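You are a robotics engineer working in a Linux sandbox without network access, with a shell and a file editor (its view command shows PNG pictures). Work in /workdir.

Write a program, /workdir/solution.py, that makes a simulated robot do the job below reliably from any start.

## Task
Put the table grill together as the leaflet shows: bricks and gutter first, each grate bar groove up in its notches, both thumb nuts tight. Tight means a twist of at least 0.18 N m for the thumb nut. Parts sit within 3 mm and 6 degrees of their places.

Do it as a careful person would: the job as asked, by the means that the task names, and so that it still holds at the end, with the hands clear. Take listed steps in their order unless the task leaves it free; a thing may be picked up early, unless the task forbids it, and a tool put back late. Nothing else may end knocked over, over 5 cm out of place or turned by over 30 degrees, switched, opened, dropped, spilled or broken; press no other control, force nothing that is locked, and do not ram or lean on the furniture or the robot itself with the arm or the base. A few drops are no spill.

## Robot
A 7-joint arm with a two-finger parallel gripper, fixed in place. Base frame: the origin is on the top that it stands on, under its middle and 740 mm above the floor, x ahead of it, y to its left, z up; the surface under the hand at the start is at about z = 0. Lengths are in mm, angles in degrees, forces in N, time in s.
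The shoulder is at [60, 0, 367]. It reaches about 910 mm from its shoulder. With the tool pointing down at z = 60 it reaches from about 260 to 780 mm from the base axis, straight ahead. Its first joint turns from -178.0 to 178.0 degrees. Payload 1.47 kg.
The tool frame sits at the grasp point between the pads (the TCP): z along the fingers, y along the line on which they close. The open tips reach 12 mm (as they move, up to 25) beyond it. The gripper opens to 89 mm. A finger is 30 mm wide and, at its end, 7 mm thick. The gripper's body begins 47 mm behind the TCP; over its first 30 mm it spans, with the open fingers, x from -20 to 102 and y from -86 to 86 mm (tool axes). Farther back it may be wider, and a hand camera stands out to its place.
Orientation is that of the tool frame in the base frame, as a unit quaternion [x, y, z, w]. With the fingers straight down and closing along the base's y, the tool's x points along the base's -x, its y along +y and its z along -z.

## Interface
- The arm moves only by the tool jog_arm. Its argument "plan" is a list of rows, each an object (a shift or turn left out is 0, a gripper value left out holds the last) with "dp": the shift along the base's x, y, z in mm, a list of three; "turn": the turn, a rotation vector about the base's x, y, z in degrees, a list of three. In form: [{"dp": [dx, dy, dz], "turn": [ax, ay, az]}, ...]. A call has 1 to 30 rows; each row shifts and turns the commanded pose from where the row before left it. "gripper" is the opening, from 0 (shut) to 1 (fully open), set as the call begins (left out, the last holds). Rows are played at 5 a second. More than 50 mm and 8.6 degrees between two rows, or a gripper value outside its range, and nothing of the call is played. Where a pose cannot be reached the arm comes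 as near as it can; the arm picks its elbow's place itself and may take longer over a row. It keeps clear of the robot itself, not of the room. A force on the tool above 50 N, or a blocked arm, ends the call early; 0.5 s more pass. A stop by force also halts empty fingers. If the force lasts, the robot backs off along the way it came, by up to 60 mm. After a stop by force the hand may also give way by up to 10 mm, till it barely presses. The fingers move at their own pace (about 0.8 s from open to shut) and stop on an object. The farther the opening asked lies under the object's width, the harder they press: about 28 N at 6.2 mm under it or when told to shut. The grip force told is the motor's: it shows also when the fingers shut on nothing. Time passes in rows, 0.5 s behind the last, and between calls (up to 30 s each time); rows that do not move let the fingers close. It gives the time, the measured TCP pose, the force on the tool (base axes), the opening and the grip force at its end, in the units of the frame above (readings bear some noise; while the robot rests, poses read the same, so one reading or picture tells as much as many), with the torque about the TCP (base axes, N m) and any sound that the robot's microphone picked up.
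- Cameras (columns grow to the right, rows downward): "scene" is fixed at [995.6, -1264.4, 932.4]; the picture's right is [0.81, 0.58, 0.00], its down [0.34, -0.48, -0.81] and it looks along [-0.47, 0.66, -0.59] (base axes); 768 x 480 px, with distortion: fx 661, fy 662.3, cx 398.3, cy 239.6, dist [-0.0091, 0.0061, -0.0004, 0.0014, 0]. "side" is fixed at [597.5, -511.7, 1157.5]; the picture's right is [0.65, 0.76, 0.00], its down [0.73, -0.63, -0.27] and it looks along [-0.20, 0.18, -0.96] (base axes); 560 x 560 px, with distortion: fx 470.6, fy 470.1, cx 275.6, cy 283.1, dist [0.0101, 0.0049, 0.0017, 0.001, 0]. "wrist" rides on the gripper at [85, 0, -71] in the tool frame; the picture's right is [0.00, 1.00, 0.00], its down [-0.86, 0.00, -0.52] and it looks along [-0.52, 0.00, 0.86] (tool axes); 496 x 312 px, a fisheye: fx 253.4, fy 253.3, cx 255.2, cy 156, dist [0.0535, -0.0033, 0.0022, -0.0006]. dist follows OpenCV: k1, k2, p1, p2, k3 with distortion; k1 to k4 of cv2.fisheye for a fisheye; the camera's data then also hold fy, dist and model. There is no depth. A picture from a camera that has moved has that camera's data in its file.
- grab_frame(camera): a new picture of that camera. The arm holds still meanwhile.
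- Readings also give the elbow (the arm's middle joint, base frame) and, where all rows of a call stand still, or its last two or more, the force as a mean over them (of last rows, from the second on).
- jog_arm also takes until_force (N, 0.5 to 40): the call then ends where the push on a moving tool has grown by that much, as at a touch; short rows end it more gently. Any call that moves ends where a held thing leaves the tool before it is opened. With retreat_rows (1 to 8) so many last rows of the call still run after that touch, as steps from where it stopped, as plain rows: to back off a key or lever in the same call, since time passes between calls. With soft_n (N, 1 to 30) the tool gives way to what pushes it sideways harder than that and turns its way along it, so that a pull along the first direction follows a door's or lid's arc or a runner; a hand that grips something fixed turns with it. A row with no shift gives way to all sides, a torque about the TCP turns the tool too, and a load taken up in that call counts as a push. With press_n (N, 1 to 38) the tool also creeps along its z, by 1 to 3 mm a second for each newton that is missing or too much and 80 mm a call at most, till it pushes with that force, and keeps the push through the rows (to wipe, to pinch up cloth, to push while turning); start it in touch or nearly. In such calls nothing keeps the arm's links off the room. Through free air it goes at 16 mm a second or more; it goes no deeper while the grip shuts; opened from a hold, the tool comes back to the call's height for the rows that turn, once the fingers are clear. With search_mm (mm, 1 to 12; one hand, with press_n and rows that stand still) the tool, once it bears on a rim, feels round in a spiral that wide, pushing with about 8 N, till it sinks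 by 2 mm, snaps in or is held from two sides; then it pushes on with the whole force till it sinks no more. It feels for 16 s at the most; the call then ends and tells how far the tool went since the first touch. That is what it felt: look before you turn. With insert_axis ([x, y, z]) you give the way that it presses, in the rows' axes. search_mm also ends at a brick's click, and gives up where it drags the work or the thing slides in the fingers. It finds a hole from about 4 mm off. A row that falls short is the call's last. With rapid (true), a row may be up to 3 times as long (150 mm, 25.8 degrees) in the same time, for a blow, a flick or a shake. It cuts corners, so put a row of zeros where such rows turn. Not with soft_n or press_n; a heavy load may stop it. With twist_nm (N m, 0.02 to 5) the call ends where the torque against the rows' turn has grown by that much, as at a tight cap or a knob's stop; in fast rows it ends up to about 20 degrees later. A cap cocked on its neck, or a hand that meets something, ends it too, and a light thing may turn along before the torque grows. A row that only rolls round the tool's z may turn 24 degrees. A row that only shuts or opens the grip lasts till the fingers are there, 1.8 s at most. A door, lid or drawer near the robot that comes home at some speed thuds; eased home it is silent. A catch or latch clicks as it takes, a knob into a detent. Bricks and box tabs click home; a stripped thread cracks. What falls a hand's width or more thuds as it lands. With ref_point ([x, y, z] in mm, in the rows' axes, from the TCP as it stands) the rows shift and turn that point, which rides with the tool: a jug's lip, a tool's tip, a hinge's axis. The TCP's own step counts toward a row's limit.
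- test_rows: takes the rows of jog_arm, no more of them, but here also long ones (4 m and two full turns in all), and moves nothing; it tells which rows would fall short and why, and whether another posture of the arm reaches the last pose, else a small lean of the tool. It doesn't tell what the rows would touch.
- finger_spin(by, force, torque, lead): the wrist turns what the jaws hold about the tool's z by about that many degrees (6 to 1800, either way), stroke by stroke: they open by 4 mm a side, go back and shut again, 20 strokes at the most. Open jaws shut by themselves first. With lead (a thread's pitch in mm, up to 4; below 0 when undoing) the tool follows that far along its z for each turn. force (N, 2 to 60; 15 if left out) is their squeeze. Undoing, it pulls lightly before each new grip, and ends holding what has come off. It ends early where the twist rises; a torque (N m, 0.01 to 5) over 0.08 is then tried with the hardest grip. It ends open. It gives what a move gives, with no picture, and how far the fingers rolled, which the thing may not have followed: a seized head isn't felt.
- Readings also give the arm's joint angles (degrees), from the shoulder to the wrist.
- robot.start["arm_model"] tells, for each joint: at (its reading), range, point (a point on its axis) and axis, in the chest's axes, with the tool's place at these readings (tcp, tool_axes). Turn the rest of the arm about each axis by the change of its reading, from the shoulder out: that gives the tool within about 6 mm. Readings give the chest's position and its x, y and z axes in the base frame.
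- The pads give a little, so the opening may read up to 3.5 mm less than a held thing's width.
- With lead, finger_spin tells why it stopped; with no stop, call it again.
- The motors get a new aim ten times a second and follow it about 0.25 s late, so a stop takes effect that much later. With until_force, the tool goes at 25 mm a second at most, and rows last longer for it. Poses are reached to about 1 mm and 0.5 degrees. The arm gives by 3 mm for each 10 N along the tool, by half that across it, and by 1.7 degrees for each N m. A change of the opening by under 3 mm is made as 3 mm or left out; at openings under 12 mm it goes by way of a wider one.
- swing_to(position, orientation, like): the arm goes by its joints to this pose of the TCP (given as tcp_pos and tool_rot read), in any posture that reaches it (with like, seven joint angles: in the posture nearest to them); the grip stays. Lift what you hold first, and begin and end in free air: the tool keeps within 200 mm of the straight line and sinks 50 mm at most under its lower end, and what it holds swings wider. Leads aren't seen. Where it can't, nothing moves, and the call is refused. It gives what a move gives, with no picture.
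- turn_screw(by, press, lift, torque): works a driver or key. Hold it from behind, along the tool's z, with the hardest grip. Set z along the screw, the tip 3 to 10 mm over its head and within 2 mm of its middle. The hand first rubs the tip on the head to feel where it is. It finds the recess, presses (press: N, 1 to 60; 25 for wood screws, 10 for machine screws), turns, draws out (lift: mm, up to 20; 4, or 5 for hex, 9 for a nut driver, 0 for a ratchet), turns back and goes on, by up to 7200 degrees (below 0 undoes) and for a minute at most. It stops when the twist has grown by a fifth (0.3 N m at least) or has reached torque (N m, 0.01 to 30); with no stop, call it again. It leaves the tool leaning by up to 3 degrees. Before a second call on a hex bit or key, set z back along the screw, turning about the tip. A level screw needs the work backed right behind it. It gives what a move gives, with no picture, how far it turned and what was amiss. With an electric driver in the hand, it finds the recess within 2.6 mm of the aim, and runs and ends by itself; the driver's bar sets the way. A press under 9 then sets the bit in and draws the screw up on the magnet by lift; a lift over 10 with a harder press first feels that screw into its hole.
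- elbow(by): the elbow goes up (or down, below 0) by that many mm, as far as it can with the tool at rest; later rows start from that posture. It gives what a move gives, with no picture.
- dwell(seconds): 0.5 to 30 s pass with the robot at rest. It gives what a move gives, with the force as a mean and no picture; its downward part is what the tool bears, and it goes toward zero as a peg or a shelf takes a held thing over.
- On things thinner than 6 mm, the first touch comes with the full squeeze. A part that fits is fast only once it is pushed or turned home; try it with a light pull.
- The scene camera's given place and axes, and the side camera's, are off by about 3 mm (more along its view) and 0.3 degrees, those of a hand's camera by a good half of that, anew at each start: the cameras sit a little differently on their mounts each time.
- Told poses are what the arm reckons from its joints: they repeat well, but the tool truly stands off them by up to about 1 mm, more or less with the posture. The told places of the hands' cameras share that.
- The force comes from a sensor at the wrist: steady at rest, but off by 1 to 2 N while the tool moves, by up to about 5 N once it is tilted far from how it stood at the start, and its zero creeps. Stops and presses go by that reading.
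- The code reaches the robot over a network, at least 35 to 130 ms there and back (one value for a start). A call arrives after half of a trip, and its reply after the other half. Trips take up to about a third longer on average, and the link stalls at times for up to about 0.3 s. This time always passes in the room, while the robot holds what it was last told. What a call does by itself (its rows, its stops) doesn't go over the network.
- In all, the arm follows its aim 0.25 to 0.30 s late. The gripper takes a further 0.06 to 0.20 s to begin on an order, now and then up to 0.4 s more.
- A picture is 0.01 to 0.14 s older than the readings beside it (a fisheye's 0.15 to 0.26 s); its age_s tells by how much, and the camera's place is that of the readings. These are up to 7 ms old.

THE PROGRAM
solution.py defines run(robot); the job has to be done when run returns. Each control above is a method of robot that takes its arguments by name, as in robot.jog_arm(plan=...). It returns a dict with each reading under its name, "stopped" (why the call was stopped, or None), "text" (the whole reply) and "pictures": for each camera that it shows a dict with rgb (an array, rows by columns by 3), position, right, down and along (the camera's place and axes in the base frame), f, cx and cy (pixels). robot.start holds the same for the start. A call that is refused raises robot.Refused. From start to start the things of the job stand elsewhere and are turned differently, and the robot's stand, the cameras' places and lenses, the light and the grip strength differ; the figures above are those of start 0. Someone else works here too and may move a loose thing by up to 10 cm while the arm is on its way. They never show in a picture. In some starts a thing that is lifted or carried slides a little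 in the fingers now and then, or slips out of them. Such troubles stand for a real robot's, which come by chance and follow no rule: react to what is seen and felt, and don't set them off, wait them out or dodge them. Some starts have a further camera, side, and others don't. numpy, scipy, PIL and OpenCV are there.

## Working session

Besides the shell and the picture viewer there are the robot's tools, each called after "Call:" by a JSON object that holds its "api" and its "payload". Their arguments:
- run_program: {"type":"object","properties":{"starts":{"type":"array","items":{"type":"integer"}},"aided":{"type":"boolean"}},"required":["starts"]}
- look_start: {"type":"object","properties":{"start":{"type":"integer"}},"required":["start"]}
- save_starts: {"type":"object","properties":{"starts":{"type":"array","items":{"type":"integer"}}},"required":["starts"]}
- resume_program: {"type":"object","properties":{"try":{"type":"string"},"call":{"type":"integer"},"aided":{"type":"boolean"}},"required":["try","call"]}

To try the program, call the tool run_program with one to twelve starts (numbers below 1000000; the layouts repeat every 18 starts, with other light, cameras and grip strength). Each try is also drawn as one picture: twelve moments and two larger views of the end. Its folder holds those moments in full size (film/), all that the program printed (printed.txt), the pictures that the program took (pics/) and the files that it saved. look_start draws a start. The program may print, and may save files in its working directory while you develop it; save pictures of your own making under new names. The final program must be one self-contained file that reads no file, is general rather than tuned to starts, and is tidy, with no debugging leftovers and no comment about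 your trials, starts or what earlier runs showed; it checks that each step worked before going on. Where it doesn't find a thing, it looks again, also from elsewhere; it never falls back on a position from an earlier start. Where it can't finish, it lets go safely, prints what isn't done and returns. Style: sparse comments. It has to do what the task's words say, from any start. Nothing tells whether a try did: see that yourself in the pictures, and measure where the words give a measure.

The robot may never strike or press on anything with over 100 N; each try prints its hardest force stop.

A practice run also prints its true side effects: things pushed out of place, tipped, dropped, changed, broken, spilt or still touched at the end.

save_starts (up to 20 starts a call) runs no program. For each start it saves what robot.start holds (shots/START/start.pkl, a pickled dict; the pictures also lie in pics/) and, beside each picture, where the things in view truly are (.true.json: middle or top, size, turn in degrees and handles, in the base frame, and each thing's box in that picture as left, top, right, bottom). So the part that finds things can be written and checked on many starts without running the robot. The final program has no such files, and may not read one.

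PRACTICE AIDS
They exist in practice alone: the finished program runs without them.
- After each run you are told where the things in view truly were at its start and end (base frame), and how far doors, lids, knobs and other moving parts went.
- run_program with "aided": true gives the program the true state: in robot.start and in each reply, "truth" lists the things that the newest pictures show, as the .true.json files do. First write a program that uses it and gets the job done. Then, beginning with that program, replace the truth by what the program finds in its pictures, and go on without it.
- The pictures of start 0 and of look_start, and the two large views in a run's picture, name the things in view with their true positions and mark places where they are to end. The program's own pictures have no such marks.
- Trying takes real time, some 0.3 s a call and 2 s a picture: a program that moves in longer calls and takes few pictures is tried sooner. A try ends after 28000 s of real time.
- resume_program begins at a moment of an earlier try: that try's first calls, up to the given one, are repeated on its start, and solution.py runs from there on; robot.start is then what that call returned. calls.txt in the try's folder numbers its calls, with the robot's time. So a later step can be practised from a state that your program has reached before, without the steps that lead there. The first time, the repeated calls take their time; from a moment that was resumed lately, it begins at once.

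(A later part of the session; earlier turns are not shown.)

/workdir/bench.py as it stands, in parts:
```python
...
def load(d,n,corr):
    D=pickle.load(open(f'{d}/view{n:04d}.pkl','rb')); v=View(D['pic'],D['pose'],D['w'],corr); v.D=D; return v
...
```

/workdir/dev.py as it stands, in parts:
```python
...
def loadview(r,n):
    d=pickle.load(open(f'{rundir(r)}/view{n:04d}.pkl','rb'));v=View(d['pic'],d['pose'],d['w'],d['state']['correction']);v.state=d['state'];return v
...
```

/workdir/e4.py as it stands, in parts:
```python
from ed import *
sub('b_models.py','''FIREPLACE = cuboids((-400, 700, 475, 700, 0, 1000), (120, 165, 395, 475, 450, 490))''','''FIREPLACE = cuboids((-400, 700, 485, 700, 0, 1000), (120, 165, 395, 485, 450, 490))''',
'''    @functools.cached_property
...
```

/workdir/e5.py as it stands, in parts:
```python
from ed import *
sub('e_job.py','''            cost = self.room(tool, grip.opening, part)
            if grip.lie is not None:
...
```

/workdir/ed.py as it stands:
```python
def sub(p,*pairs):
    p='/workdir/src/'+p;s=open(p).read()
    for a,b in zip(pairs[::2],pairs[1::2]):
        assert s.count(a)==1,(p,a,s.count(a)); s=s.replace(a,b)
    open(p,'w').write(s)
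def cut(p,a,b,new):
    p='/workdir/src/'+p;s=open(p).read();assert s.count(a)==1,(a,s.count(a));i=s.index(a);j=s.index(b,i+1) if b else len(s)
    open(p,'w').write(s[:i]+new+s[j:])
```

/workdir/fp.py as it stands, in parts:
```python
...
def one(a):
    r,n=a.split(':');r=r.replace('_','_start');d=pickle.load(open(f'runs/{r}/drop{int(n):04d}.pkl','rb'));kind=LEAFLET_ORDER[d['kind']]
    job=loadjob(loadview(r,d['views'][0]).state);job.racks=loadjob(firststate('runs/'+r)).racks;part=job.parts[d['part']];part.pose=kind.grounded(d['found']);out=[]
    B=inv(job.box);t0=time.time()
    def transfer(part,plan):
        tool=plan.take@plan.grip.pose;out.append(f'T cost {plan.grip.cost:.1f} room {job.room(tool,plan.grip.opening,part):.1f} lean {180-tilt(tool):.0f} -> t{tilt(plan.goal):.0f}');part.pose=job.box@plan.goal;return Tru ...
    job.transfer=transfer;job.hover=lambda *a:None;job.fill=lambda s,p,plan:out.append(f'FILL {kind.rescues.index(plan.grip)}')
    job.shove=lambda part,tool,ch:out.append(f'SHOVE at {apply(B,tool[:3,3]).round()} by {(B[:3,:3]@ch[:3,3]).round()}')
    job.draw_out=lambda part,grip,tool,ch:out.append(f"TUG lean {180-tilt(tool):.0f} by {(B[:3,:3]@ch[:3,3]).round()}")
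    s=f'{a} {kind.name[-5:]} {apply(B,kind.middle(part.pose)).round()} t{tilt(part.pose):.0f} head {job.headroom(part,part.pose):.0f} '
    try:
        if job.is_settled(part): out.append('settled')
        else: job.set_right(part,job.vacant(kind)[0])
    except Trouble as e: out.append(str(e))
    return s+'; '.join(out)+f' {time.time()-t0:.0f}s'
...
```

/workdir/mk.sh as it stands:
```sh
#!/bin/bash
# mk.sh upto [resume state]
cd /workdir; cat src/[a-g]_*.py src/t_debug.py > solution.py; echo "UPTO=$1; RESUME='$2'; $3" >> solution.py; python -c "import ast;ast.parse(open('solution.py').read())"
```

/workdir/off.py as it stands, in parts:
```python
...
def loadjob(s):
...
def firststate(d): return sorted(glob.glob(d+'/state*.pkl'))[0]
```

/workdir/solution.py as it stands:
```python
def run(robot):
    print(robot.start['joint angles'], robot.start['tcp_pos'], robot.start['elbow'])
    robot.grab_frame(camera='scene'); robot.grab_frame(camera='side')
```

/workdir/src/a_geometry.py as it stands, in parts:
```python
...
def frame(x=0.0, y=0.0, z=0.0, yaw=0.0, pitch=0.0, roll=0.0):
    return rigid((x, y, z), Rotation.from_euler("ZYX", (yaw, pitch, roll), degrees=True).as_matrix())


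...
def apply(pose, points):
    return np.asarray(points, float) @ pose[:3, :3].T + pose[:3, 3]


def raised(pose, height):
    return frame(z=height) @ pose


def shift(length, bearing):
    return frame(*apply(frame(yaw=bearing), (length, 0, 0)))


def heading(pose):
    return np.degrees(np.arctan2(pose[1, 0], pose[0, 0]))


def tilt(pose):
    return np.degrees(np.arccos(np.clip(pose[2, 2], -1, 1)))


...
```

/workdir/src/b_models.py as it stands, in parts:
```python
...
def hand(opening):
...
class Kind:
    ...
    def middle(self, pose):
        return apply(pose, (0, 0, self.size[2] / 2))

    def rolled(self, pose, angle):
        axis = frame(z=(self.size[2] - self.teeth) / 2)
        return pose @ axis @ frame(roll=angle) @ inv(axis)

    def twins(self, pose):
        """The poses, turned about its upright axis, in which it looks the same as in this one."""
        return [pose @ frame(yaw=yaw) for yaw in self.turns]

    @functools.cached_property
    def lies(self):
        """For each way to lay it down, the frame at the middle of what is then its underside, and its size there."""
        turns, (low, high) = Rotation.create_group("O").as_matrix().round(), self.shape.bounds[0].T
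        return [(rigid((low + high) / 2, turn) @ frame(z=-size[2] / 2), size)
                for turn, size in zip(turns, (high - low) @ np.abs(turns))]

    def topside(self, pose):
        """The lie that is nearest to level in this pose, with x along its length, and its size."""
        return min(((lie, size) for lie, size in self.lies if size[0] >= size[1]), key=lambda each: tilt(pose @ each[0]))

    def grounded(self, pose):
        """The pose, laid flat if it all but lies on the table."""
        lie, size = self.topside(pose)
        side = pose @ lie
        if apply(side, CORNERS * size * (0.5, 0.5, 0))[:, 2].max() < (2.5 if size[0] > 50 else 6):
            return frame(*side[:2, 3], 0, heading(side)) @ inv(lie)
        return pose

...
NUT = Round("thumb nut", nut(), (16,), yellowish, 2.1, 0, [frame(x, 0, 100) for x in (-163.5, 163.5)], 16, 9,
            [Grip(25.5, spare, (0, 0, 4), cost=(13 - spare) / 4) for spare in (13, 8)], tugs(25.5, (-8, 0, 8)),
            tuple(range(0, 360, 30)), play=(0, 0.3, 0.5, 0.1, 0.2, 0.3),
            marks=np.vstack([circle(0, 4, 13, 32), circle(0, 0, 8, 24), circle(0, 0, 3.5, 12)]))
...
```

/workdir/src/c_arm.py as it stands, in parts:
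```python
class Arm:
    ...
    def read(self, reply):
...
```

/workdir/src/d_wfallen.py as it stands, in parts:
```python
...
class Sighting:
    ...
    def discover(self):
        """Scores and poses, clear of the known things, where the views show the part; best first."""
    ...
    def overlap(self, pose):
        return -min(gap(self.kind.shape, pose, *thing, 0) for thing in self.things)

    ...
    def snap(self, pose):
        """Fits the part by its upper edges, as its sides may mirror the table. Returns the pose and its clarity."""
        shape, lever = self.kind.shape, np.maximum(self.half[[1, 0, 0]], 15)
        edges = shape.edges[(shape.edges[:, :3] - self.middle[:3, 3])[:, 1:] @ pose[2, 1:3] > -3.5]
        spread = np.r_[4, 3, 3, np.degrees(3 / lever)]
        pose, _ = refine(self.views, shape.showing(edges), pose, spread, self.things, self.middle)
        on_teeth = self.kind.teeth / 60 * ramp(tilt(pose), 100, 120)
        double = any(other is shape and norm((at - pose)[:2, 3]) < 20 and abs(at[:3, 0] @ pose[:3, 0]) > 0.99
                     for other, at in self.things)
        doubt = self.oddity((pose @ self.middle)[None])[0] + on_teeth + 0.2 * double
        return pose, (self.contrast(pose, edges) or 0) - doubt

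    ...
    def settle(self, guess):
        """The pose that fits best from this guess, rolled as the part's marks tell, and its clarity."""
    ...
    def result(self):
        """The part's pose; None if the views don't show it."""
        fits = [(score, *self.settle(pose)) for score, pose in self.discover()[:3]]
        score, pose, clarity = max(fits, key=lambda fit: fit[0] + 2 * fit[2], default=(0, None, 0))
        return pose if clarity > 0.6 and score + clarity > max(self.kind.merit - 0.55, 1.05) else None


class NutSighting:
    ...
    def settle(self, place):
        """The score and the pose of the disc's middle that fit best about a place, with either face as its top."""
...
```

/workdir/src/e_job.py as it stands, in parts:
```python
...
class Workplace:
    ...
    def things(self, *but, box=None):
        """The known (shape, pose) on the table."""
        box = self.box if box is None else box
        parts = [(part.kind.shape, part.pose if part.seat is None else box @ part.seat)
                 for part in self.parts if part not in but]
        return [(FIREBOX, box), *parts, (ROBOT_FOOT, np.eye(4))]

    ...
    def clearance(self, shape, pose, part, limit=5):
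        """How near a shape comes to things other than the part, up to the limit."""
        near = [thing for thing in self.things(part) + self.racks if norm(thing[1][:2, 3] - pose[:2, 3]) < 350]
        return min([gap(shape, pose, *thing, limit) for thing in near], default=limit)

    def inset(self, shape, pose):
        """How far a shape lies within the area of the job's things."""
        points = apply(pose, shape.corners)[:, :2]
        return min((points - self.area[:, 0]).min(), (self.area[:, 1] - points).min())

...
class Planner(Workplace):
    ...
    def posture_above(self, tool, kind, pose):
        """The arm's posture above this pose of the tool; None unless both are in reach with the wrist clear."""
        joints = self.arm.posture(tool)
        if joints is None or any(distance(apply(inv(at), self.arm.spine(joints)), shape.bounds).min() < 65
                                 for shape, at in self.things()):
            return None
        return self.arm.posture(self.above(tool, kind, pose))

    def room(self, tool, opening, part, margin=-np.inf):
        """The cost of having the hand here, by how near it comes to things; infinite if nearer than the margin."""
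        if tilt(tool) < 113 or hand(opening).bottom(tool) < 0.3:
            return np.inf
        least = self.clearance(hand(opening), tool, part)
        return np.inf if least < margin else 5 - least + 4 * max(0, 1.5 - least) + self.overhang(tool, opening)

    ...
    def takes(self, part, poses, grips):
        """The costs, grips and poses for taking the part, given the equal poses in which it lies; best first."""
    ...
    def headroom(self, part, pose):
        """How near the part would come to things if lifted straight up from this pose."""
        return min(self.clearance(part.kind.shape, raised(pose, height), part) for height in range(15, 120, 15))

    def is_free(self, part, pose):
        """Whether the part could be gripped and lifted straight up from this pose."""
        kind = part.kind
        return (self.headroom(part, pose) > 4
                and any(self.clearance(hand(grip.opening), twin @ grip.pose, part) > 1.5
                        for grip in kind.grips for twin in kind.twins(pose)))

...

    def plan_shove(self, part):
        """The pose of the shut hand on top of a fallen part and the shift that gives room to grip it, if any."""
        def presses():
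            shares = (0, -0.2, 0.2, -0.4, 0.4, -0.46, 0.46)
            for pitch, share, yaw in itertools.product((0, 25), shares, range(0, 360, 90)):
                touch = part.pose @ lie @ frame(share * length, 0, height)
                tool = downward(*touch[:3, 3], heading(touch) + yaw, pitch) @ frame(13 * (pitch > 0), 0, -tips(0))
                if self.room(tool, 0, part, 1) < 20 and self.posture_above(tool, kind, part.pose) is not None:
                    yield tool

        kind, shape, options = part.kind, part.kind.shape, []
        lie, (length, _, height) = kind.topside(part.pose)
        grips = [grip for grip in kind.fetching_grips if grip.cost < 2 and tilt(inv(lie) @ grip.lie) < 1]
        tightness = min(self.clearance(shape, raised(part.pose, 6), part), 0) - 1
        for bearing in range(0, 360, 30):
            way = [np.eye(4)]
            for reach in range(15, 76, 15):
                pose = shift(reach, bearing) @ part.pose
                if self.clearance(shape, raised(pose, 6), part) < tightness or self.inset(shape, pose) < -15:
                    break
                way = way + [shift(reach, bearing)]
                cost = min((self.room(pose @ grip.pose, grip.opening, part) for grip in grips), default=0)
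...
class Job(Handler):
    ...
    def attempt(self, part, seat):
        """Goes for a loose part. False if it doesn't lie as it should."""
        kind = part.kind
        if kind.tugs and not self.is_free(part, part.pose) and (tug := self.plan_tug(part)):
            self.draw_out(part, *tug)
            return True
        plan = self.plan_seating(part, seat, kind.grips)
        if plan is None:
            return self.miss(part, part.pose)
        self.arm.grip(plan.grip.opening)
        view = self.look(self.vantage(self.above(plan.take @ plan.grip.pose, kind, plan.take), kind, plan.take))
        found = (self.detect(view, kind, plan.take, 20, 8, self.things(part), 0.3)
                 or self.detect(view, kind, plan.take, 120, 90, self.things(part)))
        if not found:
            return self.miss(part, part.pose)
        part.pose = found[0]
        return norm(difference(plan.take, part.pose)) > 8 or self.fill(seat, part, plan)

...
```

```bash
cd /workdir && cp -r src src_old044 && python - <<'E'
from ed import *
sub('d_wfallen.py',"""        double = any(other is shape and norm((at - pose)[:2, 3]) < 20 and abs(at[:3, 0] @ pose[:3, 0]) > 0.99
                     for other, at in self.things)
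""","""        double = any(other is shape and abs(at[:3, 0] @ pose[:3, 0]) > 0.99
                     and (np.abs(apply(inv(at), self.kind.middle(pose))[:2]) < (self.half[0], 20)).all()
                     for other, at in self.things)
""","""        fits = [(score, *self.settle(pose)) for score, pose in self.discover()[:3]]
""","""        fits = [(score, *self.settle(pose)) for score, pose in self.discover()[:3]]
        fits = [fit for fit in fits if self.overlap(fit[1]) < 6]
""")
E
for r in 12 9; do echo == $r; grep -n -A45 '^FELL' runs/042_start$r/log.txt | grep -v 'LOOK\|settle\|discover' | cut -c1-190 | sed -n 1,42p; done
```

```text
== 12
323:FELL 162 notched rail from [ 324. -175.  164.]
324-    #163 t=281.5 jog_arm 3 {'gripper': 0.13513513513513514} p=[324.1, -175.1, 202.3] w=11.5/0.0 F=[-0.1, -0.7, 0.2] M=[0.09, -0.01, 0.03]  hardest press of base, trunk or arm so far=38 N
325-    #164 t=287.2 swing_to 0 {} p=[423.8, -95.0, 248.1] w=11.5/0.1 F=[-0.4, -0.5, 0.2] M=[0.05, -0.06, -0.02] J=[ -24    3    7  125    3   72 -172]  hardest press of base, trunk or arm s
326-    #165 t=288.2 jog_arm 2 {} p=[423.6, -94.8, 247.9] w=11.5/0.1 F=[-0.1, -0.7, 0.2] M=[0.07, -0.02, -0.01]  hardest press of base, trunk or arm so far=38 N stops so far=1
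328-    #167 t=295.7 swing_to 0 {} p=[324.7, -303.1, 247.5] w=11.5/0.0 F=[0.0, 0.0, 0.3] M=[-0.02, 0.0, 0.02] J=[-44   8  -2 120  -7  72 164]  hardest press of base, trunk or arm so far=38 N
329-    #168 t=296.7 jog_arm 2 {} p=[325.1, -302.9, 247.4] w=11.5/0.1 F=[0.3, -0.5, 0.2] M=[0.05, 0.03, 0.01]  hardest press of base, trunk or arm so far=38 N stops so far=1
331-    #170 t=304.0 swing_to 0 {} p=[355.1, -221.1, 247.3] w=11.5/0.1 F=[-0.2, -0.5, 0.2] M=[0.06, -0.03, 0.0] J=[ -46    2    7  127    5   71 -167]  hardest press of base, trunk or arm so
332-    #171 t=305.0 jog_arm 2 {} p=[355.1, -221.1, 247.3] w=11.5/0.0 F=[0.0, -0.6, 0.4] M=[0.05, -0.01, 0.0]  hardest press of base, trunk or arm so far=38 N stops so far=1
338-SIGHT notched rail True [166, 169, 172] [ 309.4 -200.2    3. ] h 160 tilt 90 y_z -1.00 true ([310.0, -201.0, 3.0], 160.0, 90)
339-    #173 t=335.3 jog_arm 3 {'gripper': 0.13513513513513514} p=[355.1, -221.1, 247.3] w=11.5/0.0 F=[-0.2, -0.3, 0.1] M=[0.04, -0.03, 0.01]  hardest press of base, trunk or arm so far=38 N
340-    #174 t=336.6 swing_to 0 {} p=[391.2, -153.8, 218.8] w=11.5/0.0 F=[-0.1, -0.2, 0.2] M=[0.04, -0.03, 0.02] J=[ -27   -6    0  142    4   50 -154]  hardest press of base, trunk or arm s
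341-    #175 t=337.6 jog_arm 2 {} p=[390.9, -154.0, 218.7] w=11.5/0.1 F=[-0.2, -0.3, 0.1] M=[0.06, -0.03, 0.02]  hardest press of base, trunk or arm so far=38 N stops so far=1
343-    #177 t=339.4 swing_to 0 {} p=[272.5, -329.4, 191.5] w=11.5/0.2 F=[0.3, -0.2, 0.2] M=[0.0, 0.02, 0.04] J=[ -65   25    0  108   13   84 -165]  hardest press of base, trunk or arm so f
344-    #178 t=340.4 jog_arm 2 {} p=[272.4, -329.4, 191.4] w=11.5/0.1 F=[0.3, 0.0, 0.1] M=[-0.01, 0.02, 0.05]  hardest press of base, trunk or arm so far=38 N stops so far=1
346-    #180 t=342.0 swing_to 0 {} p=[313.7, -255.6, 203.9] w=11.5/0.0 F=[0.0, -0.4, 0.5] M=[0.04, -0.01, 0.02] J=[ -56    3    5  134   12   60 -154]  hardest press of base, trunk or arm so
347-    #181 t=343.0 jog_arm 2 {} p=[313.6, -255.6, 203.8] w=11.5/0.0 F=[0.1, -0.4, 0.2] M=[0.04, 0.0, 0.02]  hardest press of base, trunk or arm so far=38 N stops so far=1
353-SIGHT notched rail True [176, 179, 182] [ 309.7 -200.9    3. ] h -20 tilt 90 y_z 1.00 true ([310.0, -201.0, 3.0], 160.0, 90)
354-SETTLED False False
355-  plan notched rail None
356-  plan notched rail grip 798 take psi 160 give psi 132
357-    #183 t=374.7 jog_arm 3 {'gripper': np.float64(0.5067567567567568)} p=[313.6, -255.6, 203.8] w=44.8/0.0 F=[0.5, -0.5, 0.1] M=[0.06, 0.05, 0.04]  hardest press of base, trunk or arm so
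358-    #184 t=381.8 swing_to 0 {} p=[393.4, -230.6, 185.6] w=44.8/0.0 F=[0.1, -0.4, -0.7] M=[0.06, 0.04, -0.01] J=[-29  14  -4 122  -4  63 169]  hardest press of base, trunk or arm so far=3
359-    #185 t=387.6 jog_arm 26 {'until_force': 8} p=[404.1, -233.1, 57.3] w=44.8/0.1 F=[0.1, -0.5, -0.4] M=[0.07, 0.03, 0.01]  hardest press of base, trunk or arm so far=38 N stops so far=1
360-    #186 t=388.6 jog_arm 2 {} p=[404.0, -233.0, 57.5] w=44.8/0.1 F=[0.1, -0.4, -0.3] M=[0.06, 0.03, 0.01]  hardest press of base, trunk or arm so far=38 N stops so far=1
362-  refine notched rail share 0.75 change [-0.   -0.03  0.    0.   -0.    0.12] at [ 314.65 -187.13    2.99] -19.69
363-    #188 t=389.6 jog_arm 1 {'until_force': 5} p=[404.0, -233.0, 57.5] w=44.8/0.2 F=[0.1, -0.3, -0.1] M=[0.04, 0.01, 0.02]  hardest press of base, trunk or arm so far=38 N stops so far=1
364-    #189 t=392.4 jog_arm 11 {'until_force': 5} p=[394.5, -230.8, 29.0] w=44.8/0.0 F=[0.4, -0.7, -0.5] M=[0.09, 0.09, 0.0]  hardest press of base, trunk or arm so far=38 N stops so far=1
365-    #190 t=394.1 jog_arm 3 {'gripper': 0.0} p=[394.6, -230.8, 29.0] w=28.8/27.9 F=[0.5, -0.4, 0.0] M=[0.05, 0.07, 0.01]  hardest press of base, trunk or arm so far=38 N stops so far=1
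366-    #191 t=396.4 jog_arm 8 {'until_force': 9} p=[395.0, -230.2, 69.3] w=28.8/27.8 F=[0.7, -0.6, -1.8] M=[0.05, 0.07, 0.04]  hardest press of base, trunk or arm so far=38 N stops so far=1
367-    #192 t=398.1 jog_arm 24 {'until_force': 9} p=[394.7, -228.6, 79.4] w=28.8/27.6 F=[2.7, 0.8, -8.9] M=[0.15, -0.01, 0.03] stopped in row 5: the force on the tool changed by as much as 
368-    #193 t=402.1 jog_arm 17 {'until_force': 9} p=[394.3, -230.2, 32.3] w=28.8/27.9 F=[0.3, -0.4, -1.6] M=[0.07, 0.11, 0.02]  hardest press of base, trunk or arm so far=38 N stops so far=
== 9
319:FELL 152 notched rail from [325. -99. 162.]
320-    #153 t=258.2 jog_arm 3 {'gripper': 0.13513513513513514} p=[325.0, -99.3, 200.0] w=12.5/0.1 F=[0.1, 0.0, -0.4] M=[0.0, 0.0, 0.0] 
321-    #154 t=264.1 swing_to 0 {} p=[411.8, -5.4, 245.6] w=12.5/0.0 F=[-0.2, -0.3, -0.3] M=[0.06, -0.04, -0.02] J=[ -40   -1   36  130    6   70 -170] 
322-    #155 t=265.1 jog_arm 2 {} p=[411.6, -5.5, 245.4] w=12.5/0.2 F=[-0.1, -0.3, -0.5] M=[0.05, -0.02, -0.01] 
324-    #157 t=272.5 swing_to 0 {} p=[343.5, -225.7, 244.8] w=12.5/0.1 F=[-0.1, -0.2, -0.2] M=[0.03, -0.03, 0.0] J=[-46   1  11 128  -7  70 166] 
325-    #158 t=273.5 jog_arm 2 {} p=[343.6, -225.6, 244.8] w=12.5/0.1 F=[0.0, -0.1, 0.0] M=[0.02, -0.02, 0.0] 
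327-    #160 t=280.8 swing_to 0 {} p=[362.6, -140.1, 245.7] w=12.5/0.1 F=[-0.3, 0.0, -0.3] M=[0.01, -0.07, -0.02] J=[ -32   -5    4  135    7   69 -165] 
328-    #161 t=281.7 jog_arm 2 {} p=[362.6, -140.1, 245.7] w=12.5/0.0 F=[-0.2, 0.0, -0.2] M=[0.01, -0.06, -0.01] 
334-SIGHT notched rail True [156, 159, 162] [ 314.  -121.9    3. ] h 167 tilt 90 y_z -1.00 true ([314.0, -122.0, 3.0], 167.0, 90)
335-    #163 t=310.8 jog_arm 3 {'gripper': 0.13513513513513514} p=[362.6, -140.1, 245.7] w=12.5/0.0 F=[-0.3, 0.0, -0.2] M=[0.01, -0.06, -0.01] 
336-    #164 t=312.2 swing_to 0 {} p=[390.1, -64.3, 218.8] w=12.5/0.1 F=[-0.1, -0.2, 0.0] M=[0.03, -0.04, 0.0] J=[ -42  -13   28  147   13   51 -156] 
337-    #165 t=313.1 jog_arm 2 {} p=[390.1, -64.7, 218.9] w=12.5/0.1 F=[0.0, -0.2, -0.1] M=[0.02, -0.03, -0.01] 
339-    #167 t=314.7 swing_to 0 {} p=[293.5, -254.9, 191.3] w=12.5/0.1 F=[-0.1, 0.2, -0.3] M=[0.02, -0.03, -0.02] J=[ -56   18    0  120   13   80 -166] 
340-    #168 t=315.7 jog_arm 2 {} p=[293.5, -254.2, 190.8] w=12.5/0.0 F=[-0.2, -0.1, -0.5] M=[0.06, -0.03, -0.02] 
342-    #170 t=317.8 swing_to 0 {} p=[326.2, -176.1, 204.2] w=12.5/0.0 F=[-0.2, -0.2, -0.2] M=[0.05, -0.05, -0.02] J=[ -47   -5    6  143   14   59 -153] 
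343-    #171 t=318.8 jog_arm 2 {} p=[326.2, -176.0, 204.2] w=12.5/0.1 F=[-0.1, -0.2, -0.2] M=[0.05, -0.03, -0.01] 
349-SIGHT notched rail True [166, 169, 172] [ 314.2 -122.3    3. ] h 168 tilt 90 y_z -1.00 true ([314.0, -122.0, 3.0], 167.0, 90)
350-SETTLED False False
351-  plan notched rail None
352-  plan notched rail None
353-    #173 t=350.4 jog_arm 3 {'gripper': 0.0} p=[325.5, -176.9, 204.1] w=0.0/16.1 F=[-0.1, -0.1, -0.3] M=[0.04, -0.03, -0.01] 
354-    #174 t=355.7 swing_to 0 {} p=[419.1, -145.9, 185.3] w=0.0/15.9 F=[-0.2, -0.2, -0.3] M=[0.02, -0.04, -0.01] J=[-40  -1  18 145   1  36  80] 
355-    #175 t=362.1 jog_arm 25 {'until_force': 8} p=[419.3, -145.0, 59.9] w=0.0/15.5 F=[-0.1, -0.2, -0.3] M=[0.03, -0.04, 0.01] 
356-    #176 t=368.6 jog_arm 30 {'until_force': 1.5} p=[419.7, -145.3, 36.6] w=0.0/15.2 F=[-0.1, -0.3, -0.2] M=[0.06, -0.03, 0.0] 
357-    #177 t=371.3 jog_arm 25 {'until_force': 1.5} p=[419.6, -145.6, 30.4] w=0.0/16.0 F=[0.2, -0.3, -0.1] M=[0.05, 0.01, 0.0] stopped in row 10: the force on the tool changed by as much as
358-    #178 t=372.6 jog_arm 4 {} p=[419.6, -145.6, 30.4] w=0.0/14.6 F=[-2.7, 0.7, 8.4] M=[0.06, 0.06, -0.01] 
359-    #179 t=374.2 jog_arm 5 {'until_force': 10} p=[426.1, -153.9, 30.4] w=0.0/14.8 F=[-0.7, 0.1, 9.0] M=[0.02, 0.04, -0.04] 
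360-    #180 t=375.0 jog_arm 1 {} p=[424.2, -153.1, 32.5] w=0.0/15.4 F=[-0.1, -0.3, -0.3] M=[0.06, -0.03, 0.0] 
361-    #181 t=376.6 jog_arm 21 {'until_force': 1.5} p=[424.0, -153.4, 30.4] w=0.0/15.7 F=[0.0, -0.3, -0.2] M=[0.05, -0.01, 0.0] stopped in row 5: the force on the tool changed by as much as
362-    #182 t=378.0 jog_arm 4 {} p=[424.1, -153.3, 30.4] w=0.0/15.1 F=[-2.8, 0.8, 8.3] M=[0.09, 0.05, -0.01] 
363-    #183 t=379.6 jog_arm 5 {'until_force': 10} p=[430.3, -161.3, 30.3] w=0.0/15.2 F=[-1.4, 1.1, 9.7] M=[0.09, 0.01, -0.04] 
364-    #184 t=380.3 jog_arm 1 {} p=[428.6, -161.2, 32.3] w=0.0/15.5 F=[0.0, -0.2, -0.2] M=[0.05, -0.02, -0.01] 
```

```bash
cd /workdir && python - <<'E'
from ed import *
sub('e_job.py',"""        return min(self.clearance(part.kind.shape, raised(pose, height), part) for height in range(15, 120, 15))
""","""        lie, (length, width, height) = part.kind.topside(pose)
        top = pose @ lie @ frame(z=height)
        points = np.vstack([apply(inv(top) @ at, shape.skin) for shape, at in self.things(part)])
        points = points[points[:, 2] > 10]
        shadows = points - np.outer(points[:, 2] / max(top[2, 2], 0.2), top[2, :3])
        outside = (np.abs(shadows[:, :2]) - (length / 2, width / 2)).max(1)
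        return min(outside.min(initial=5),
                   *(self.clearance(part.kind.shape, raised(pose, rise), part) for rise in range(15, 120, 15)))
""")
E
cat off.py | head -60; ls runs/042_start{12,9,13,10,11,6,7,8}/drop* | sed 's/runs\///; s/_start/_/; s/\/drop0*/:/; s/.pkl//' | tr '\n' ' '
```

```text
exec(open('/workdir/dev.py').read().split("if __name__")[0])
def loadjob(s):
    if isinstance(s,str): s=pickle.load(open(s,'rb'))
    job=Job.__new__(Job);arm=job.arm=Arm.__new__(Arm);arm.model,arm.chest=s['model'],s['chest'];arm.aim=arm.pose=s['aim'];arm.barred=[];arm.keep_out=None;arm.joints=arm.posture(s['aim']);job.misses=[]
    job.correction, job.box, job.area = s['correction'], s['box'], s['area']
    job.parts = [Part(LEAFLET_ORDER[k], p, None if q is None else min(LEAFLET_ORDER[k].seats, key=lambda x: norm(x - q))) for k, p, q in s['parts']]
    if s.get('newracks'): job.racks=[(BAR_RACK if k else RAIL_RACK,p) for k,p in s['racks']]
    else:
        R=[r if isinstance(r,tuple) else (False,r) for r in s['racks']]
        if not any(k for k,_ in R): R+=[(True,p.pose) for p in job.loose(BAR)]
        R=R[:11];job.racks=[]
        for shape,k in ((RAIL_RACK,False),(BAR_RACK,True)):
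            P=[p for a,p in R if a==k]
            if P: job.racks.append((shape,frame(*np.mean(P,0)[:2,3],0,heading(P[0]))))
    arm.keep_out=FIREPLACE+job.box[:3,3:]
    return job
def firststate(d): return sorted(glob.glob(d+'/state*.pkl'))[0]
042_10:72 042_10:101 042_10:193 042_10:214 042_10:237 042_10:266 042_10:288 042_10:340 042_10:350 042_10:360 042_10:370 042_10:380 042_10:390 042_10:400 042_10:410 042_10:427 042_10:437 042_10:454 042_10:473 042_10:483 042_10:500 042_10:510 042_10:527 042_10:544 042_10:739 042_10:749 042_10:766 042_10:776 042_10:793 042_10:803 042_10:820 042_10:830 042_10:847 042_10:857 042_10:874 042_10:884 042_10:901 042_10:911 042_10:930 042_10:940 042_11:103 042_11:118 042_11:134 042_11:149 042_11:164 042_11:192 042_11:221 042_11:272 042_11:306 042_11:316 042_11:326 042_11:350 042_11:374 042_11:384 042_11:394 042_11:418 042_11:428 042_11:438 042_12:172 042_12:182 042_12:206 042_12:226 042_12:248 042_12:258 042_12:279 042_12:299 042_12:320 042_12:341 042_12:351 042_12:361 042_12:371 042_12:381 042_12:391 042_12:401 042_12:411 042_12:421 042_12:431 042_12:450 042_12:460 042_12:470 042_12:491 042_12:501 042_12:525 042_12:535 042_12:545 042_12:555 042_12:574 042_12:593 042_12:603 042_12:613 042_12:637 042_12:656 042_13:147 042_13:157 042_13:167 042_13:177 042_13:187 042_13:197 042_13:207 042_13:217 042_13:227 042_13:237 042_13:247 042_13:257 042_13:268 042_13:278 042_13:288 042_6:155 042_6:202 042_7:150 042_7:160 042_7:170 042_7:180 042_7:190 042_7:200 042_7:210 042_7:220 042_7:230 042_7:241 042_7:251 042_7:261 042_7:271 042_7:327 042_7:337 042_7:347 042_7:357 042_7:367 042_7:377 042_7:387 042_7:404 042_7:414 042_7:424 042_7:434 042_7:451 042_7:461 042_7:478 042_7:488 042_7:505 042_7:515 042_7:532 042_7:542 042_7:559 042_7:569 042_7:586 042_7:596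 042_7:606 042_7:616 042_7:626 042_7:636 042_7:653 042_7:663 042_7:673 042_7:683 042_7:700 042_7:710 042_7:733 042_7:743 042_7:760 042_7:954 042_7:964 042_7:1158 042_7:1168 042_7:1515 042_7:1525 042_8:139 042_8:149 042_8:159 042_8:169 042_8:183 042_8:193 042_8:207 042_8:221 042_8:231 042_8:409 042_8:419 042_8:443 042_8:467 042_8:505 042_8:515 042_8:530 042_8:540 042_8:550 042_8:560 042_8:570 042_8:580 042_8:590 042_8:600 042_8:610 042_8:633 042_8:643 042_8:650 042_8:660 042_8:670 042_8:680 042_8:690 042_8:700 042_9:162 042_9:172 042_9:208 042_9:231 042_9:254 042_9:278 042_9:297 042_9:321 042_9:341 042_9:365 042_9:389 042_9:417 042_9:439 042_9:449 042_9:471 042_9:481 042_9:500 042_9:524 
```

```bash
cd /workdir && ./mk.sh 7 '' '' && cat > hr.py <<'E'
exec(open('/workdir/off.py').read())
for f in sorted(glob.glob('runs/03[3-9]*/drop*.pkl')+glob.glob('runs/04*/drop*.pkl')):
    d=pickle.load(open(f,'rb'))
    if d['found'] is False: continue
    r=f.split('/')[1];kind=LEAFLET_ORDER[d['kind']]
    try: job=loadjob(loadview(r,d['views'][0]).state);part=job.parts[d['part']]
    except Exception as e: continue
    p=d['found'];old=min(job.clearance(kind.shape, raised(p, h), part) for h in range(15, 120, 15));new=job.headroom(part,p)
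    if (old<-4)!=(new<-4): print(r[:3]+'_'+r[9:]+':'+str(int(f[-8:-4])),kind.name[-5:],apply(inv(job.box),kind.middle(p)).round(),'t%.0f'%tilt(p),'%.0f %.0f'%(old,new))
E
python hr.py | awk '{k=substr($1,1,6) $2 $3 $4; if(!(k in s)) print; s[k]=1}' | head -70
```

```text
038_49:308  rail [ 154. -101.    6.] t90 -1 -8
038_49:336  rail [131. -90.   3.] t91 -2 -14
038_49:384  rail [ 101. -147.    4.] t90 -3 -14
038_49:408  rail [  91. -173.    3.] t92 -2 -14
038_49:432  rail [ 114. -150.    4.] t88 -2 -13
038_49:460  rail [  82. -184.    3.] t91 -2 -14
039_57:369 e bar [-154.  -80.    8.] t90 -4 -10
039_57:379 e bar [-155.  -80.    8.] t90 -3 -10
042_12:172  rail [149. -93.   3.] t90 -2 -14
042_12:206  rail [150. -93.   3.] t90 -2 -14
042_12:299  rail [157. -95.  56.] t86 -1 -6
042_12:320  rail [157. -93.  57.] t91 -2 -6
042_12:470  rail [228. -75.  39.] t101 -3 -14
042_12:545  rail [174. -85.  48.] t132 -4 -12
042_12:574  rail [157. -87.  53.] t132 -2 -12
042_8:580  rail [-31. -74.  59.] t129 -3 -13
042_9:162  rail [166. -66.   3.] t90 -3 -14
042_9:208  rail [131. -95.   3.] t90 -3 -14
042_9:231  rail [129. -94.   3.] t90 -3 -14
042_9:278  rail [ 125. -108.    3.] t90 -3 -14
042_9:297  rail [ 124. -109.    3.] t90 -3 -14
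042_9:321  rail [ 134. -118.    3.] t90 -3 -13
042_9:341  rail [ 114. -117.    3.] t90 -2 -14
042_9:365  rail [ 127. -110.    3.] t90 -3 -14
042_9:389  rail [126. -99.   3.] t90 -3 -14
042_9:417  rail [ 141. -112.    3.] t90 -3 -14
```

```bash
cd /workdir && timeout 550 python fp.py 042_12:172 042_9:162 042_9:208 038_49:308 038_49:336 038_49:384 039_57:369 042_9:321; python dr.py 038_start49 | cut -c1-400
```

```text
042_12:172  rail [149. -93.   3.] t90 head -14 SHOVE at [  95. -186.   30.] by [28. 10. -0.] 1s
042_9:162  rail [166. -66.   3.] t90 head -14 SHOVE at [ 143. -171.   30.] by [-39. -23.  -0.] 1s
042_9:208  rail [131. -95.   3.] t90 head -14 SHOVE at [ 107. -200.   30.] by [ -7. -13.  -0.] 1s
038_49:308  rail [ 154. -101.    6.] t90 head -8 SHOVE at [  93. -190.   31.] by [-14. -26.   0.] 1s
038_49:336  rail [131. -91.   3.] t90 head -14 SHOVE at [  70. -180.   30.] by [-36. -66.   0.] 2s
038_49:384  rail [ 101. -147.    3.] t90 head -14 SHOVE at [  70. -191.   30.] by [  0. -15.   0.] 1s
039_57:369 e bar [-154.  -80.    8.] t90 head -10 SHOVE at [-118. -160.   40.] by [  5. -75.   0.] 2s
042_9:321  rail [ 134. -118.    3.] t90 head -13 SHOVE at [ 122. -171.   30.] by [39. 23.  0.] 1s
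038_start49
  ok  <F0.85> 40:firebrick S(291,-332,47,t9) T S(455,-479,11,t0)
  ok  <F0.85> 143:firebrick S(301,-259,51,t27) T S(424,-298,10,t0)
  ok  <F0.09> 218:gutter S(332,77,12,t2)
  XX  <F0.60> 264:rail S(373,-168,6,t92) S D S D S D S(403,-222,4,t90)? D S D S(406,-208,4,t88)? D S S S S S S END n_path>.Trouble: a notched rail has fallen where it cannot be taken up
failed, ok [1, 3]
```

```bash
cd /workdir && python - <<'E'
from ed import *
cut('e_job.py','    def is_free(self, part, pose):','    def plan_shove(self, part):','''    def is_free(self, part, pose, grips):
        """Whether the part could be taken by one of these grips and lifted straight up from this pose."""
        return self.headroom(part, pose) > 4 and any(
            self.clearance(hand(grip.opening), twin @ grip.pose, part) > 1.5
            for grip in grips for twin in (part.kind.twins(pose) if grip.lie is None else [pose]))

    def plan_tug(self, part):
        """The grip, the tool's pose and the shift by which a part that lies flat can be drawn free, if any."""
        kind, options = part.kind, []
        pose = kind.rolled(part.pose, 180) if kind is NUT and tilt(part.pose) > 90 else part.pose
        if kind.tugs and tilt(pose) < 1:
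            poses, tugs, grips = kind.twins(pose), kind.tugs, kind.grips
        else:
            poses, tugs, grips = [pose], kind.grips_from_above(pose, 1), kind.grips_from_above(pose, 1, 2)
        for cost, grip, take in self.takes(part, poses, tugs):
            before = take @ grip.pose @ frame(z=-35)
            if cost < np.inf and len(options) < 30 and self.posture_above(before, kind, take) is not None:
                options.append((cost + self.room(before, grip.opening, part), grip, take @ grip.pose))
        for _, grip, tool in sorted(options, key=lambda option: option[0])[:2]:
            for length, bearing in itertools.product(range(20, 141, 20), range(0, 360, 30)):
                way = [shift(each, bearing) for each in range(10, length + 11, 10)]
                if (self.inset(kind.shape, way[-1] @ part.pose) > -15
                        and all(self.is_free(part, step @ pose, grips) for step in way[-2:])
                        and all(self.clearance(kind.shape, step @ part.pose, part) > 2
                                and self.clearance(hand(grip.opening), step @ tool, part) > 0 for step in way)):
                    return grip, tool, way[-1]
        return None

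''')
sub('e_job.py',"""        grips = [grip for grip in kind.fetching_grips if grip.cost < 2 and tilt(inv(lie) @ grip.lie) < 1]
""","""        grips = kind.grips_from_above(part.pose, 90, 2)
""","not self.is_free(part, part.pose) and","not self.is_free(part, part.pose, kind.grips) and")
sub('b_models.py','''    @functools.cached_property
    def tipping_grips(self):
        """Grips that''','''    def grips_from_above(self, pose, slope, limit=np.inf):
        """The fetching grips below this cost for the side that is up, if that slopes by less than this."""
        lie, _ = self.topside(pose)
        return [grip for grip in self.fetching_grips
                if tilt(pose @ lie) < slope and grip.cost < limit and tilt(inv(lie) @ grip.lie) < 1]

    @functools.cached_property
    def tipping_grips(self):
        """Grips that''')
E
./mk.sh 7 '' '' && timeout 550 python fp.py 042_12:172 042_9:162 042_9:208 038_49:308 038_49:336 038_49:384 039_57:369 042_9:321
```

```text
042_12:172  rail [149. -93.   3.] t90 head -14 SHOVE at [  95. -186.   30.] by [28. 10. -0.] 3s
042_9:162  rail [166. -66.   3.] t90 head -14 SHOVE at [ 143. -171.   30.] by [-39. -23.  -0.] 2s
042_9:208  rail [131. -95.   3.] t90 head -14 SHOVE at [ 107. -200.   30.] by [ -7. -13.  -0.] 3s
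038_49:308  rail [ 154. -101.    6.] t90 head -8 SHOVE at [  93. -190.   31.] by [-14. -26.   0.] 1s
038_49:336  rail [131. -91.   3.] t90 head -14 SHOVE at [  70. -180.   30.] by [-36. -66.   0.] 2s
038_49:384  rail [ 101. -147.    3.] t90 head -14 SHOVE at [  70. -191.   30.] by [  0. -15.   0.] 3s
039_57:369 e bar [-154.  -80.    8.] t90 head -10 SHOVE at [-118. -160.   40.] by [  5. -75.   0.] 3s
042_9:321  rail [ 134. -118.    3.] t90 head -13 SHOVE at [ 122. -171.   30.] by [39. 23.  0.] 3s
```

```bash
cd /workdir && cat > tg.py <<'E'
exec(open('/workdir/off.py').read())
for a in sys.argv[1:]:
    r,n=a.split(':');r=r.replace('_','_start');d=pickle.load(open(f'runs/{r}/drop{int(n):04d}.pkl','rb'));kind=LEAFLET_ORDER[d['kind']]
    job=loadjob(loadview(r,d['views'][0]).state);job.racks=loadjob(firststate('runs/'+r)).racks;part=job.parts[d['part']];part.pose=pose=kind.grounded(d['found'])
    B=inv(job.box);tugs,grips=kind.grips_from_above(pose,1),kind.grips_from_above(pose,1,2)
    T=job.takes(part,[pose],tugs)
    print(a,len(tugs),len(grips),len(T),'clear now %.1f'%job.clearance(kind.shape,pose,part),'heading %.0f'%heading(B@pose),[round(t[0],1) for t in T[:5]])
    for bearing in range(0,360,30):
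        s=''
        for L in range(10,161,10):
            p=shift(L,bearing)@pose
            c=job.clearance(kind.shape,p,part)
            s+='x' if c<=2 else 'o' if job.inset(kind.shape,p)<-15 else 'F' if job.is_free(part,p,grips) else 'h' if job.headroom(part,p)>4 else '.'
        print('  ',bearing,s)
E
python tg.py 042_12:172 042_9:162 039_57:369 038_49:336
```

```text
042_12:172 150 6 150 clear now -1.3 heading 60 [np.float64(9.1), np.float64(10.1), np.float64(10.6), np.float64(11.6), np.float64(11.8)]
   0 xxxxxxxxxxxxxxxx
   30 xxxxxxxxxxxxxxxx
   60 x.xxxxxxxxxxxxxx
   90 x.xxxxxxxxxxxxxx
   120 ...xxxxxxxxxxxxx
   150 ........ooooxxxx
   180 .......ooooooooo
   210 ........oooooooo
   240 x.............oo
   270 xxxx............
   300 xxxxxx..........
   330 xxxxxxxxxxxxxxxx
042_9:162 150 6 150 clear now 5.0 heading 78 [np.float64(10.1), np.float64(11.4), np.float64(11.6), np.float64(12.3), np.float64(12.8)]
   0 ....xxxxxxxxxxxx
   30 .xxxxxxxxxxxxxxx
   60 xxxxxxxxxxxxxxxx
   90 xxxxxxxxxxxxxxxx
   120 .xxxxxxxxxxxxxxx
   150 ..xxxxxxxxxxxxxx
   180 ....oooooooooooo
   210 ....oooooooooooo
   240 ........oooooooo
   270 ....xxxxxxx.....
   300 ......xxxxxxxx..
   330 ....xxxxxxxxxxxx
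039_57:369 150 6 150 clear now 5.0 heading -64 [np.float64(inf), np.float64(inf), np.float64(inf), np.float64(inf), np.float64(inf)]
   0 .....hFFFFFFFFoo
   30 ................
   60 ................
   90 ................
   120 ................
   150 ..........oooooo
   180 .........ooooooo
   210 .......xxxxxxxxx
   240 ...xxxxxxxxxxxxx
   270 ..xxxxxxxxxxxxxx
   300 ...xxxxxxxxxxxxx
   330 ..hhh.xxxxxxxxxx
038_49:336 150 6 150 clear now 5.0 heading 56 [np.float64(10.1), np.float64(11.6), np.float64(12.8), np.float64(inf), np.float64(inf)]
   0 ....xxxxxxxxxxxx
   30 ..xxxxxxxxxxxxxx
   60 ..xxxxxxxxxxxxxx
   90 .xxxxxxxxxxxxxxx
   120 ..xxxxxxxxxxxxxx
   150 ..........oooooo
   180 ........oooooooo
   210 ..........oooooo
   240 ................
   270 ................
   300 ...............o
   330 ........oooooooo
```

```bash
cd /workdir && cat reg.py | head -30; timeout 570 python reg.py 2>&1 | tail -22
```

```text
"""offline plans of the ordinary job for each layout"""
import os
os.environ['OMP_NUM_THREADS']=os.environ['OPENBLAS_NUM_THREADS']='1'
exec(open('/workdir/off.py').read())
def one(L):
    for d in sorted(glob.glob('/workdir/runs/0[34]*'),reverse=True):
        if int(d.split('start')[1])%18==L and os.path.exists(d+'/log.txt') and re.search(r'PREPARED.*\[0, 0, 0, 0, 0, 0, 0\]',open(d+'/log.txt').read()): break
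    else: return f'{L} no state'
    job=loadjob(firststate(d));arm=job.arm;out=[];ko=arm.keep_out
    looks=''.join('x' if arm.posture(downward(*(job.box[:2,3]+(x,y)),305,yaw,pitch)@inv(frame(*CAMERA_PLACE))) is None else '.' for (x,y,yaw,pitch) in [l[0] for l in LOOKOUTS]+[np.add(l[0],(-40,-30,0,0)) for l in LOOKOUTS]+list(FURTHER_LOOKOUTS))
    for kind in LEAFLET_ORDER:
        while job.vacant(kind):
            seat=job.vacant(kind)[0];part=max(job.loose(kind),key=lambda e:norm(e.pose[:2,3]))
            if kind.tugs and not job.is_free(part,part.pose):
                tug=job.plan_tug(part)
                if tug:
                    J=[arm.posture(p) for p in (tug[1],tug[2]@tug[1])];part.pose=tug[2]@part.pose
                    out.append(f'tug-{kind.name[-3:]}'+''.join('(None)' if j is None else f'({j[6]:.0f},{distance(arm.spine(j),ko).min():.0f})' for j in J))
                else: out.append(f'NOTUG-{kind.name[-3:]}')
            plan=job.plan_seating(part,seat,kind.grips)
            if plan is None: out.append('NONE-'+kind.name)
            else:
                tool=plan.take@plan.grip.pose;J=[arm.posture(p) for p in (tool,job.above(tool,kind,plan.take))];m=min(distance(arm.spine(j),ko).min() for j in J)
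                if m<75 or kind.grips.index(plan.grip)>1 and kind is not BAR: out.append(f'{kind.name[-3:]}{kind.grips.index(plan.grip)}({J[0][6]:.0f},{m:.0f})')
                arm.joints=job.posture_above(job.box@plan.goal@inv(plan.grip.held),kind,job.box@plan.goal)
            part.seat=seat
    return f'{L} {looks} '+' '.join(out)
import re
from multiprocessing import Pool
with Pool(2) as p: print(*p.map(one,range(18),1),sep='\n')
    result = (True, func(*args, **kwds))
                    ~~~~^^^^^^^^^^^^^^^
    return list(map(*args))
  File "/workdir/reg.py", line 14, in one
    if kind.tugs and not job.is_free(part,part.pose):
                         ~~~~~~~~~~~^^^^^^^^^^^^^^^^
TypeError: Planner.is_free() missing 1 required positional argument: 'grips'
"""

The above exception was the direct cause of the following exception:

Traceback (most recent call last):
  File "/workdir/reg.py", line 30, in <module>
    with Pool(2) as p: print(*p.map(one,range(18),1),sep='\n')
                              ~~~~~^^^^^^^^^^^^^^^^^
TypeError: Planner.is_free() missing 1 required positional argument: 'grips'
```

```bash
cd /workdir && sed -i 's/job.is_free(part,part.pose)/job.is_free(part,part.pose,kind.grips)/' reg.py && timeout 570 python reg.py 2>&1 | tail -22
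```

```text
0 ................. tug-ter(18,91)(47,88) ter3(26,68)
1 ................. ter0(26,64) dle0(140,58)
2 ................. dle0(151,59)
3 ................. tug-ter(7,57)(42,62) ter3(15,60) dle0(105,61)
4 ................. 
5 ................. ter3(19,56)
6 ................. ick3(125,354) ter3(20,69) dle0(138,69)
7 ................. 
8 ................. ter3(23,54) dle0(145,72)
9 ................. ter3(29,78)
10 ................. 
11 ................. ter3(17,59) eld2(-12,103)
12 ................. tug-ter(9,84)(46,77) ter3(11,82)
13 ................. ter0(28,61) dle0(135,70)
14 ................. ter3(24,93) eld2(10,118)
15 ................. ter3(11,73)
16 ................. ter3(20,66)
17 ................. ter3(30,67)
```

```bash
cd /workdir && ./mk.sh 7 '' ''
```

```text
(no output)
```

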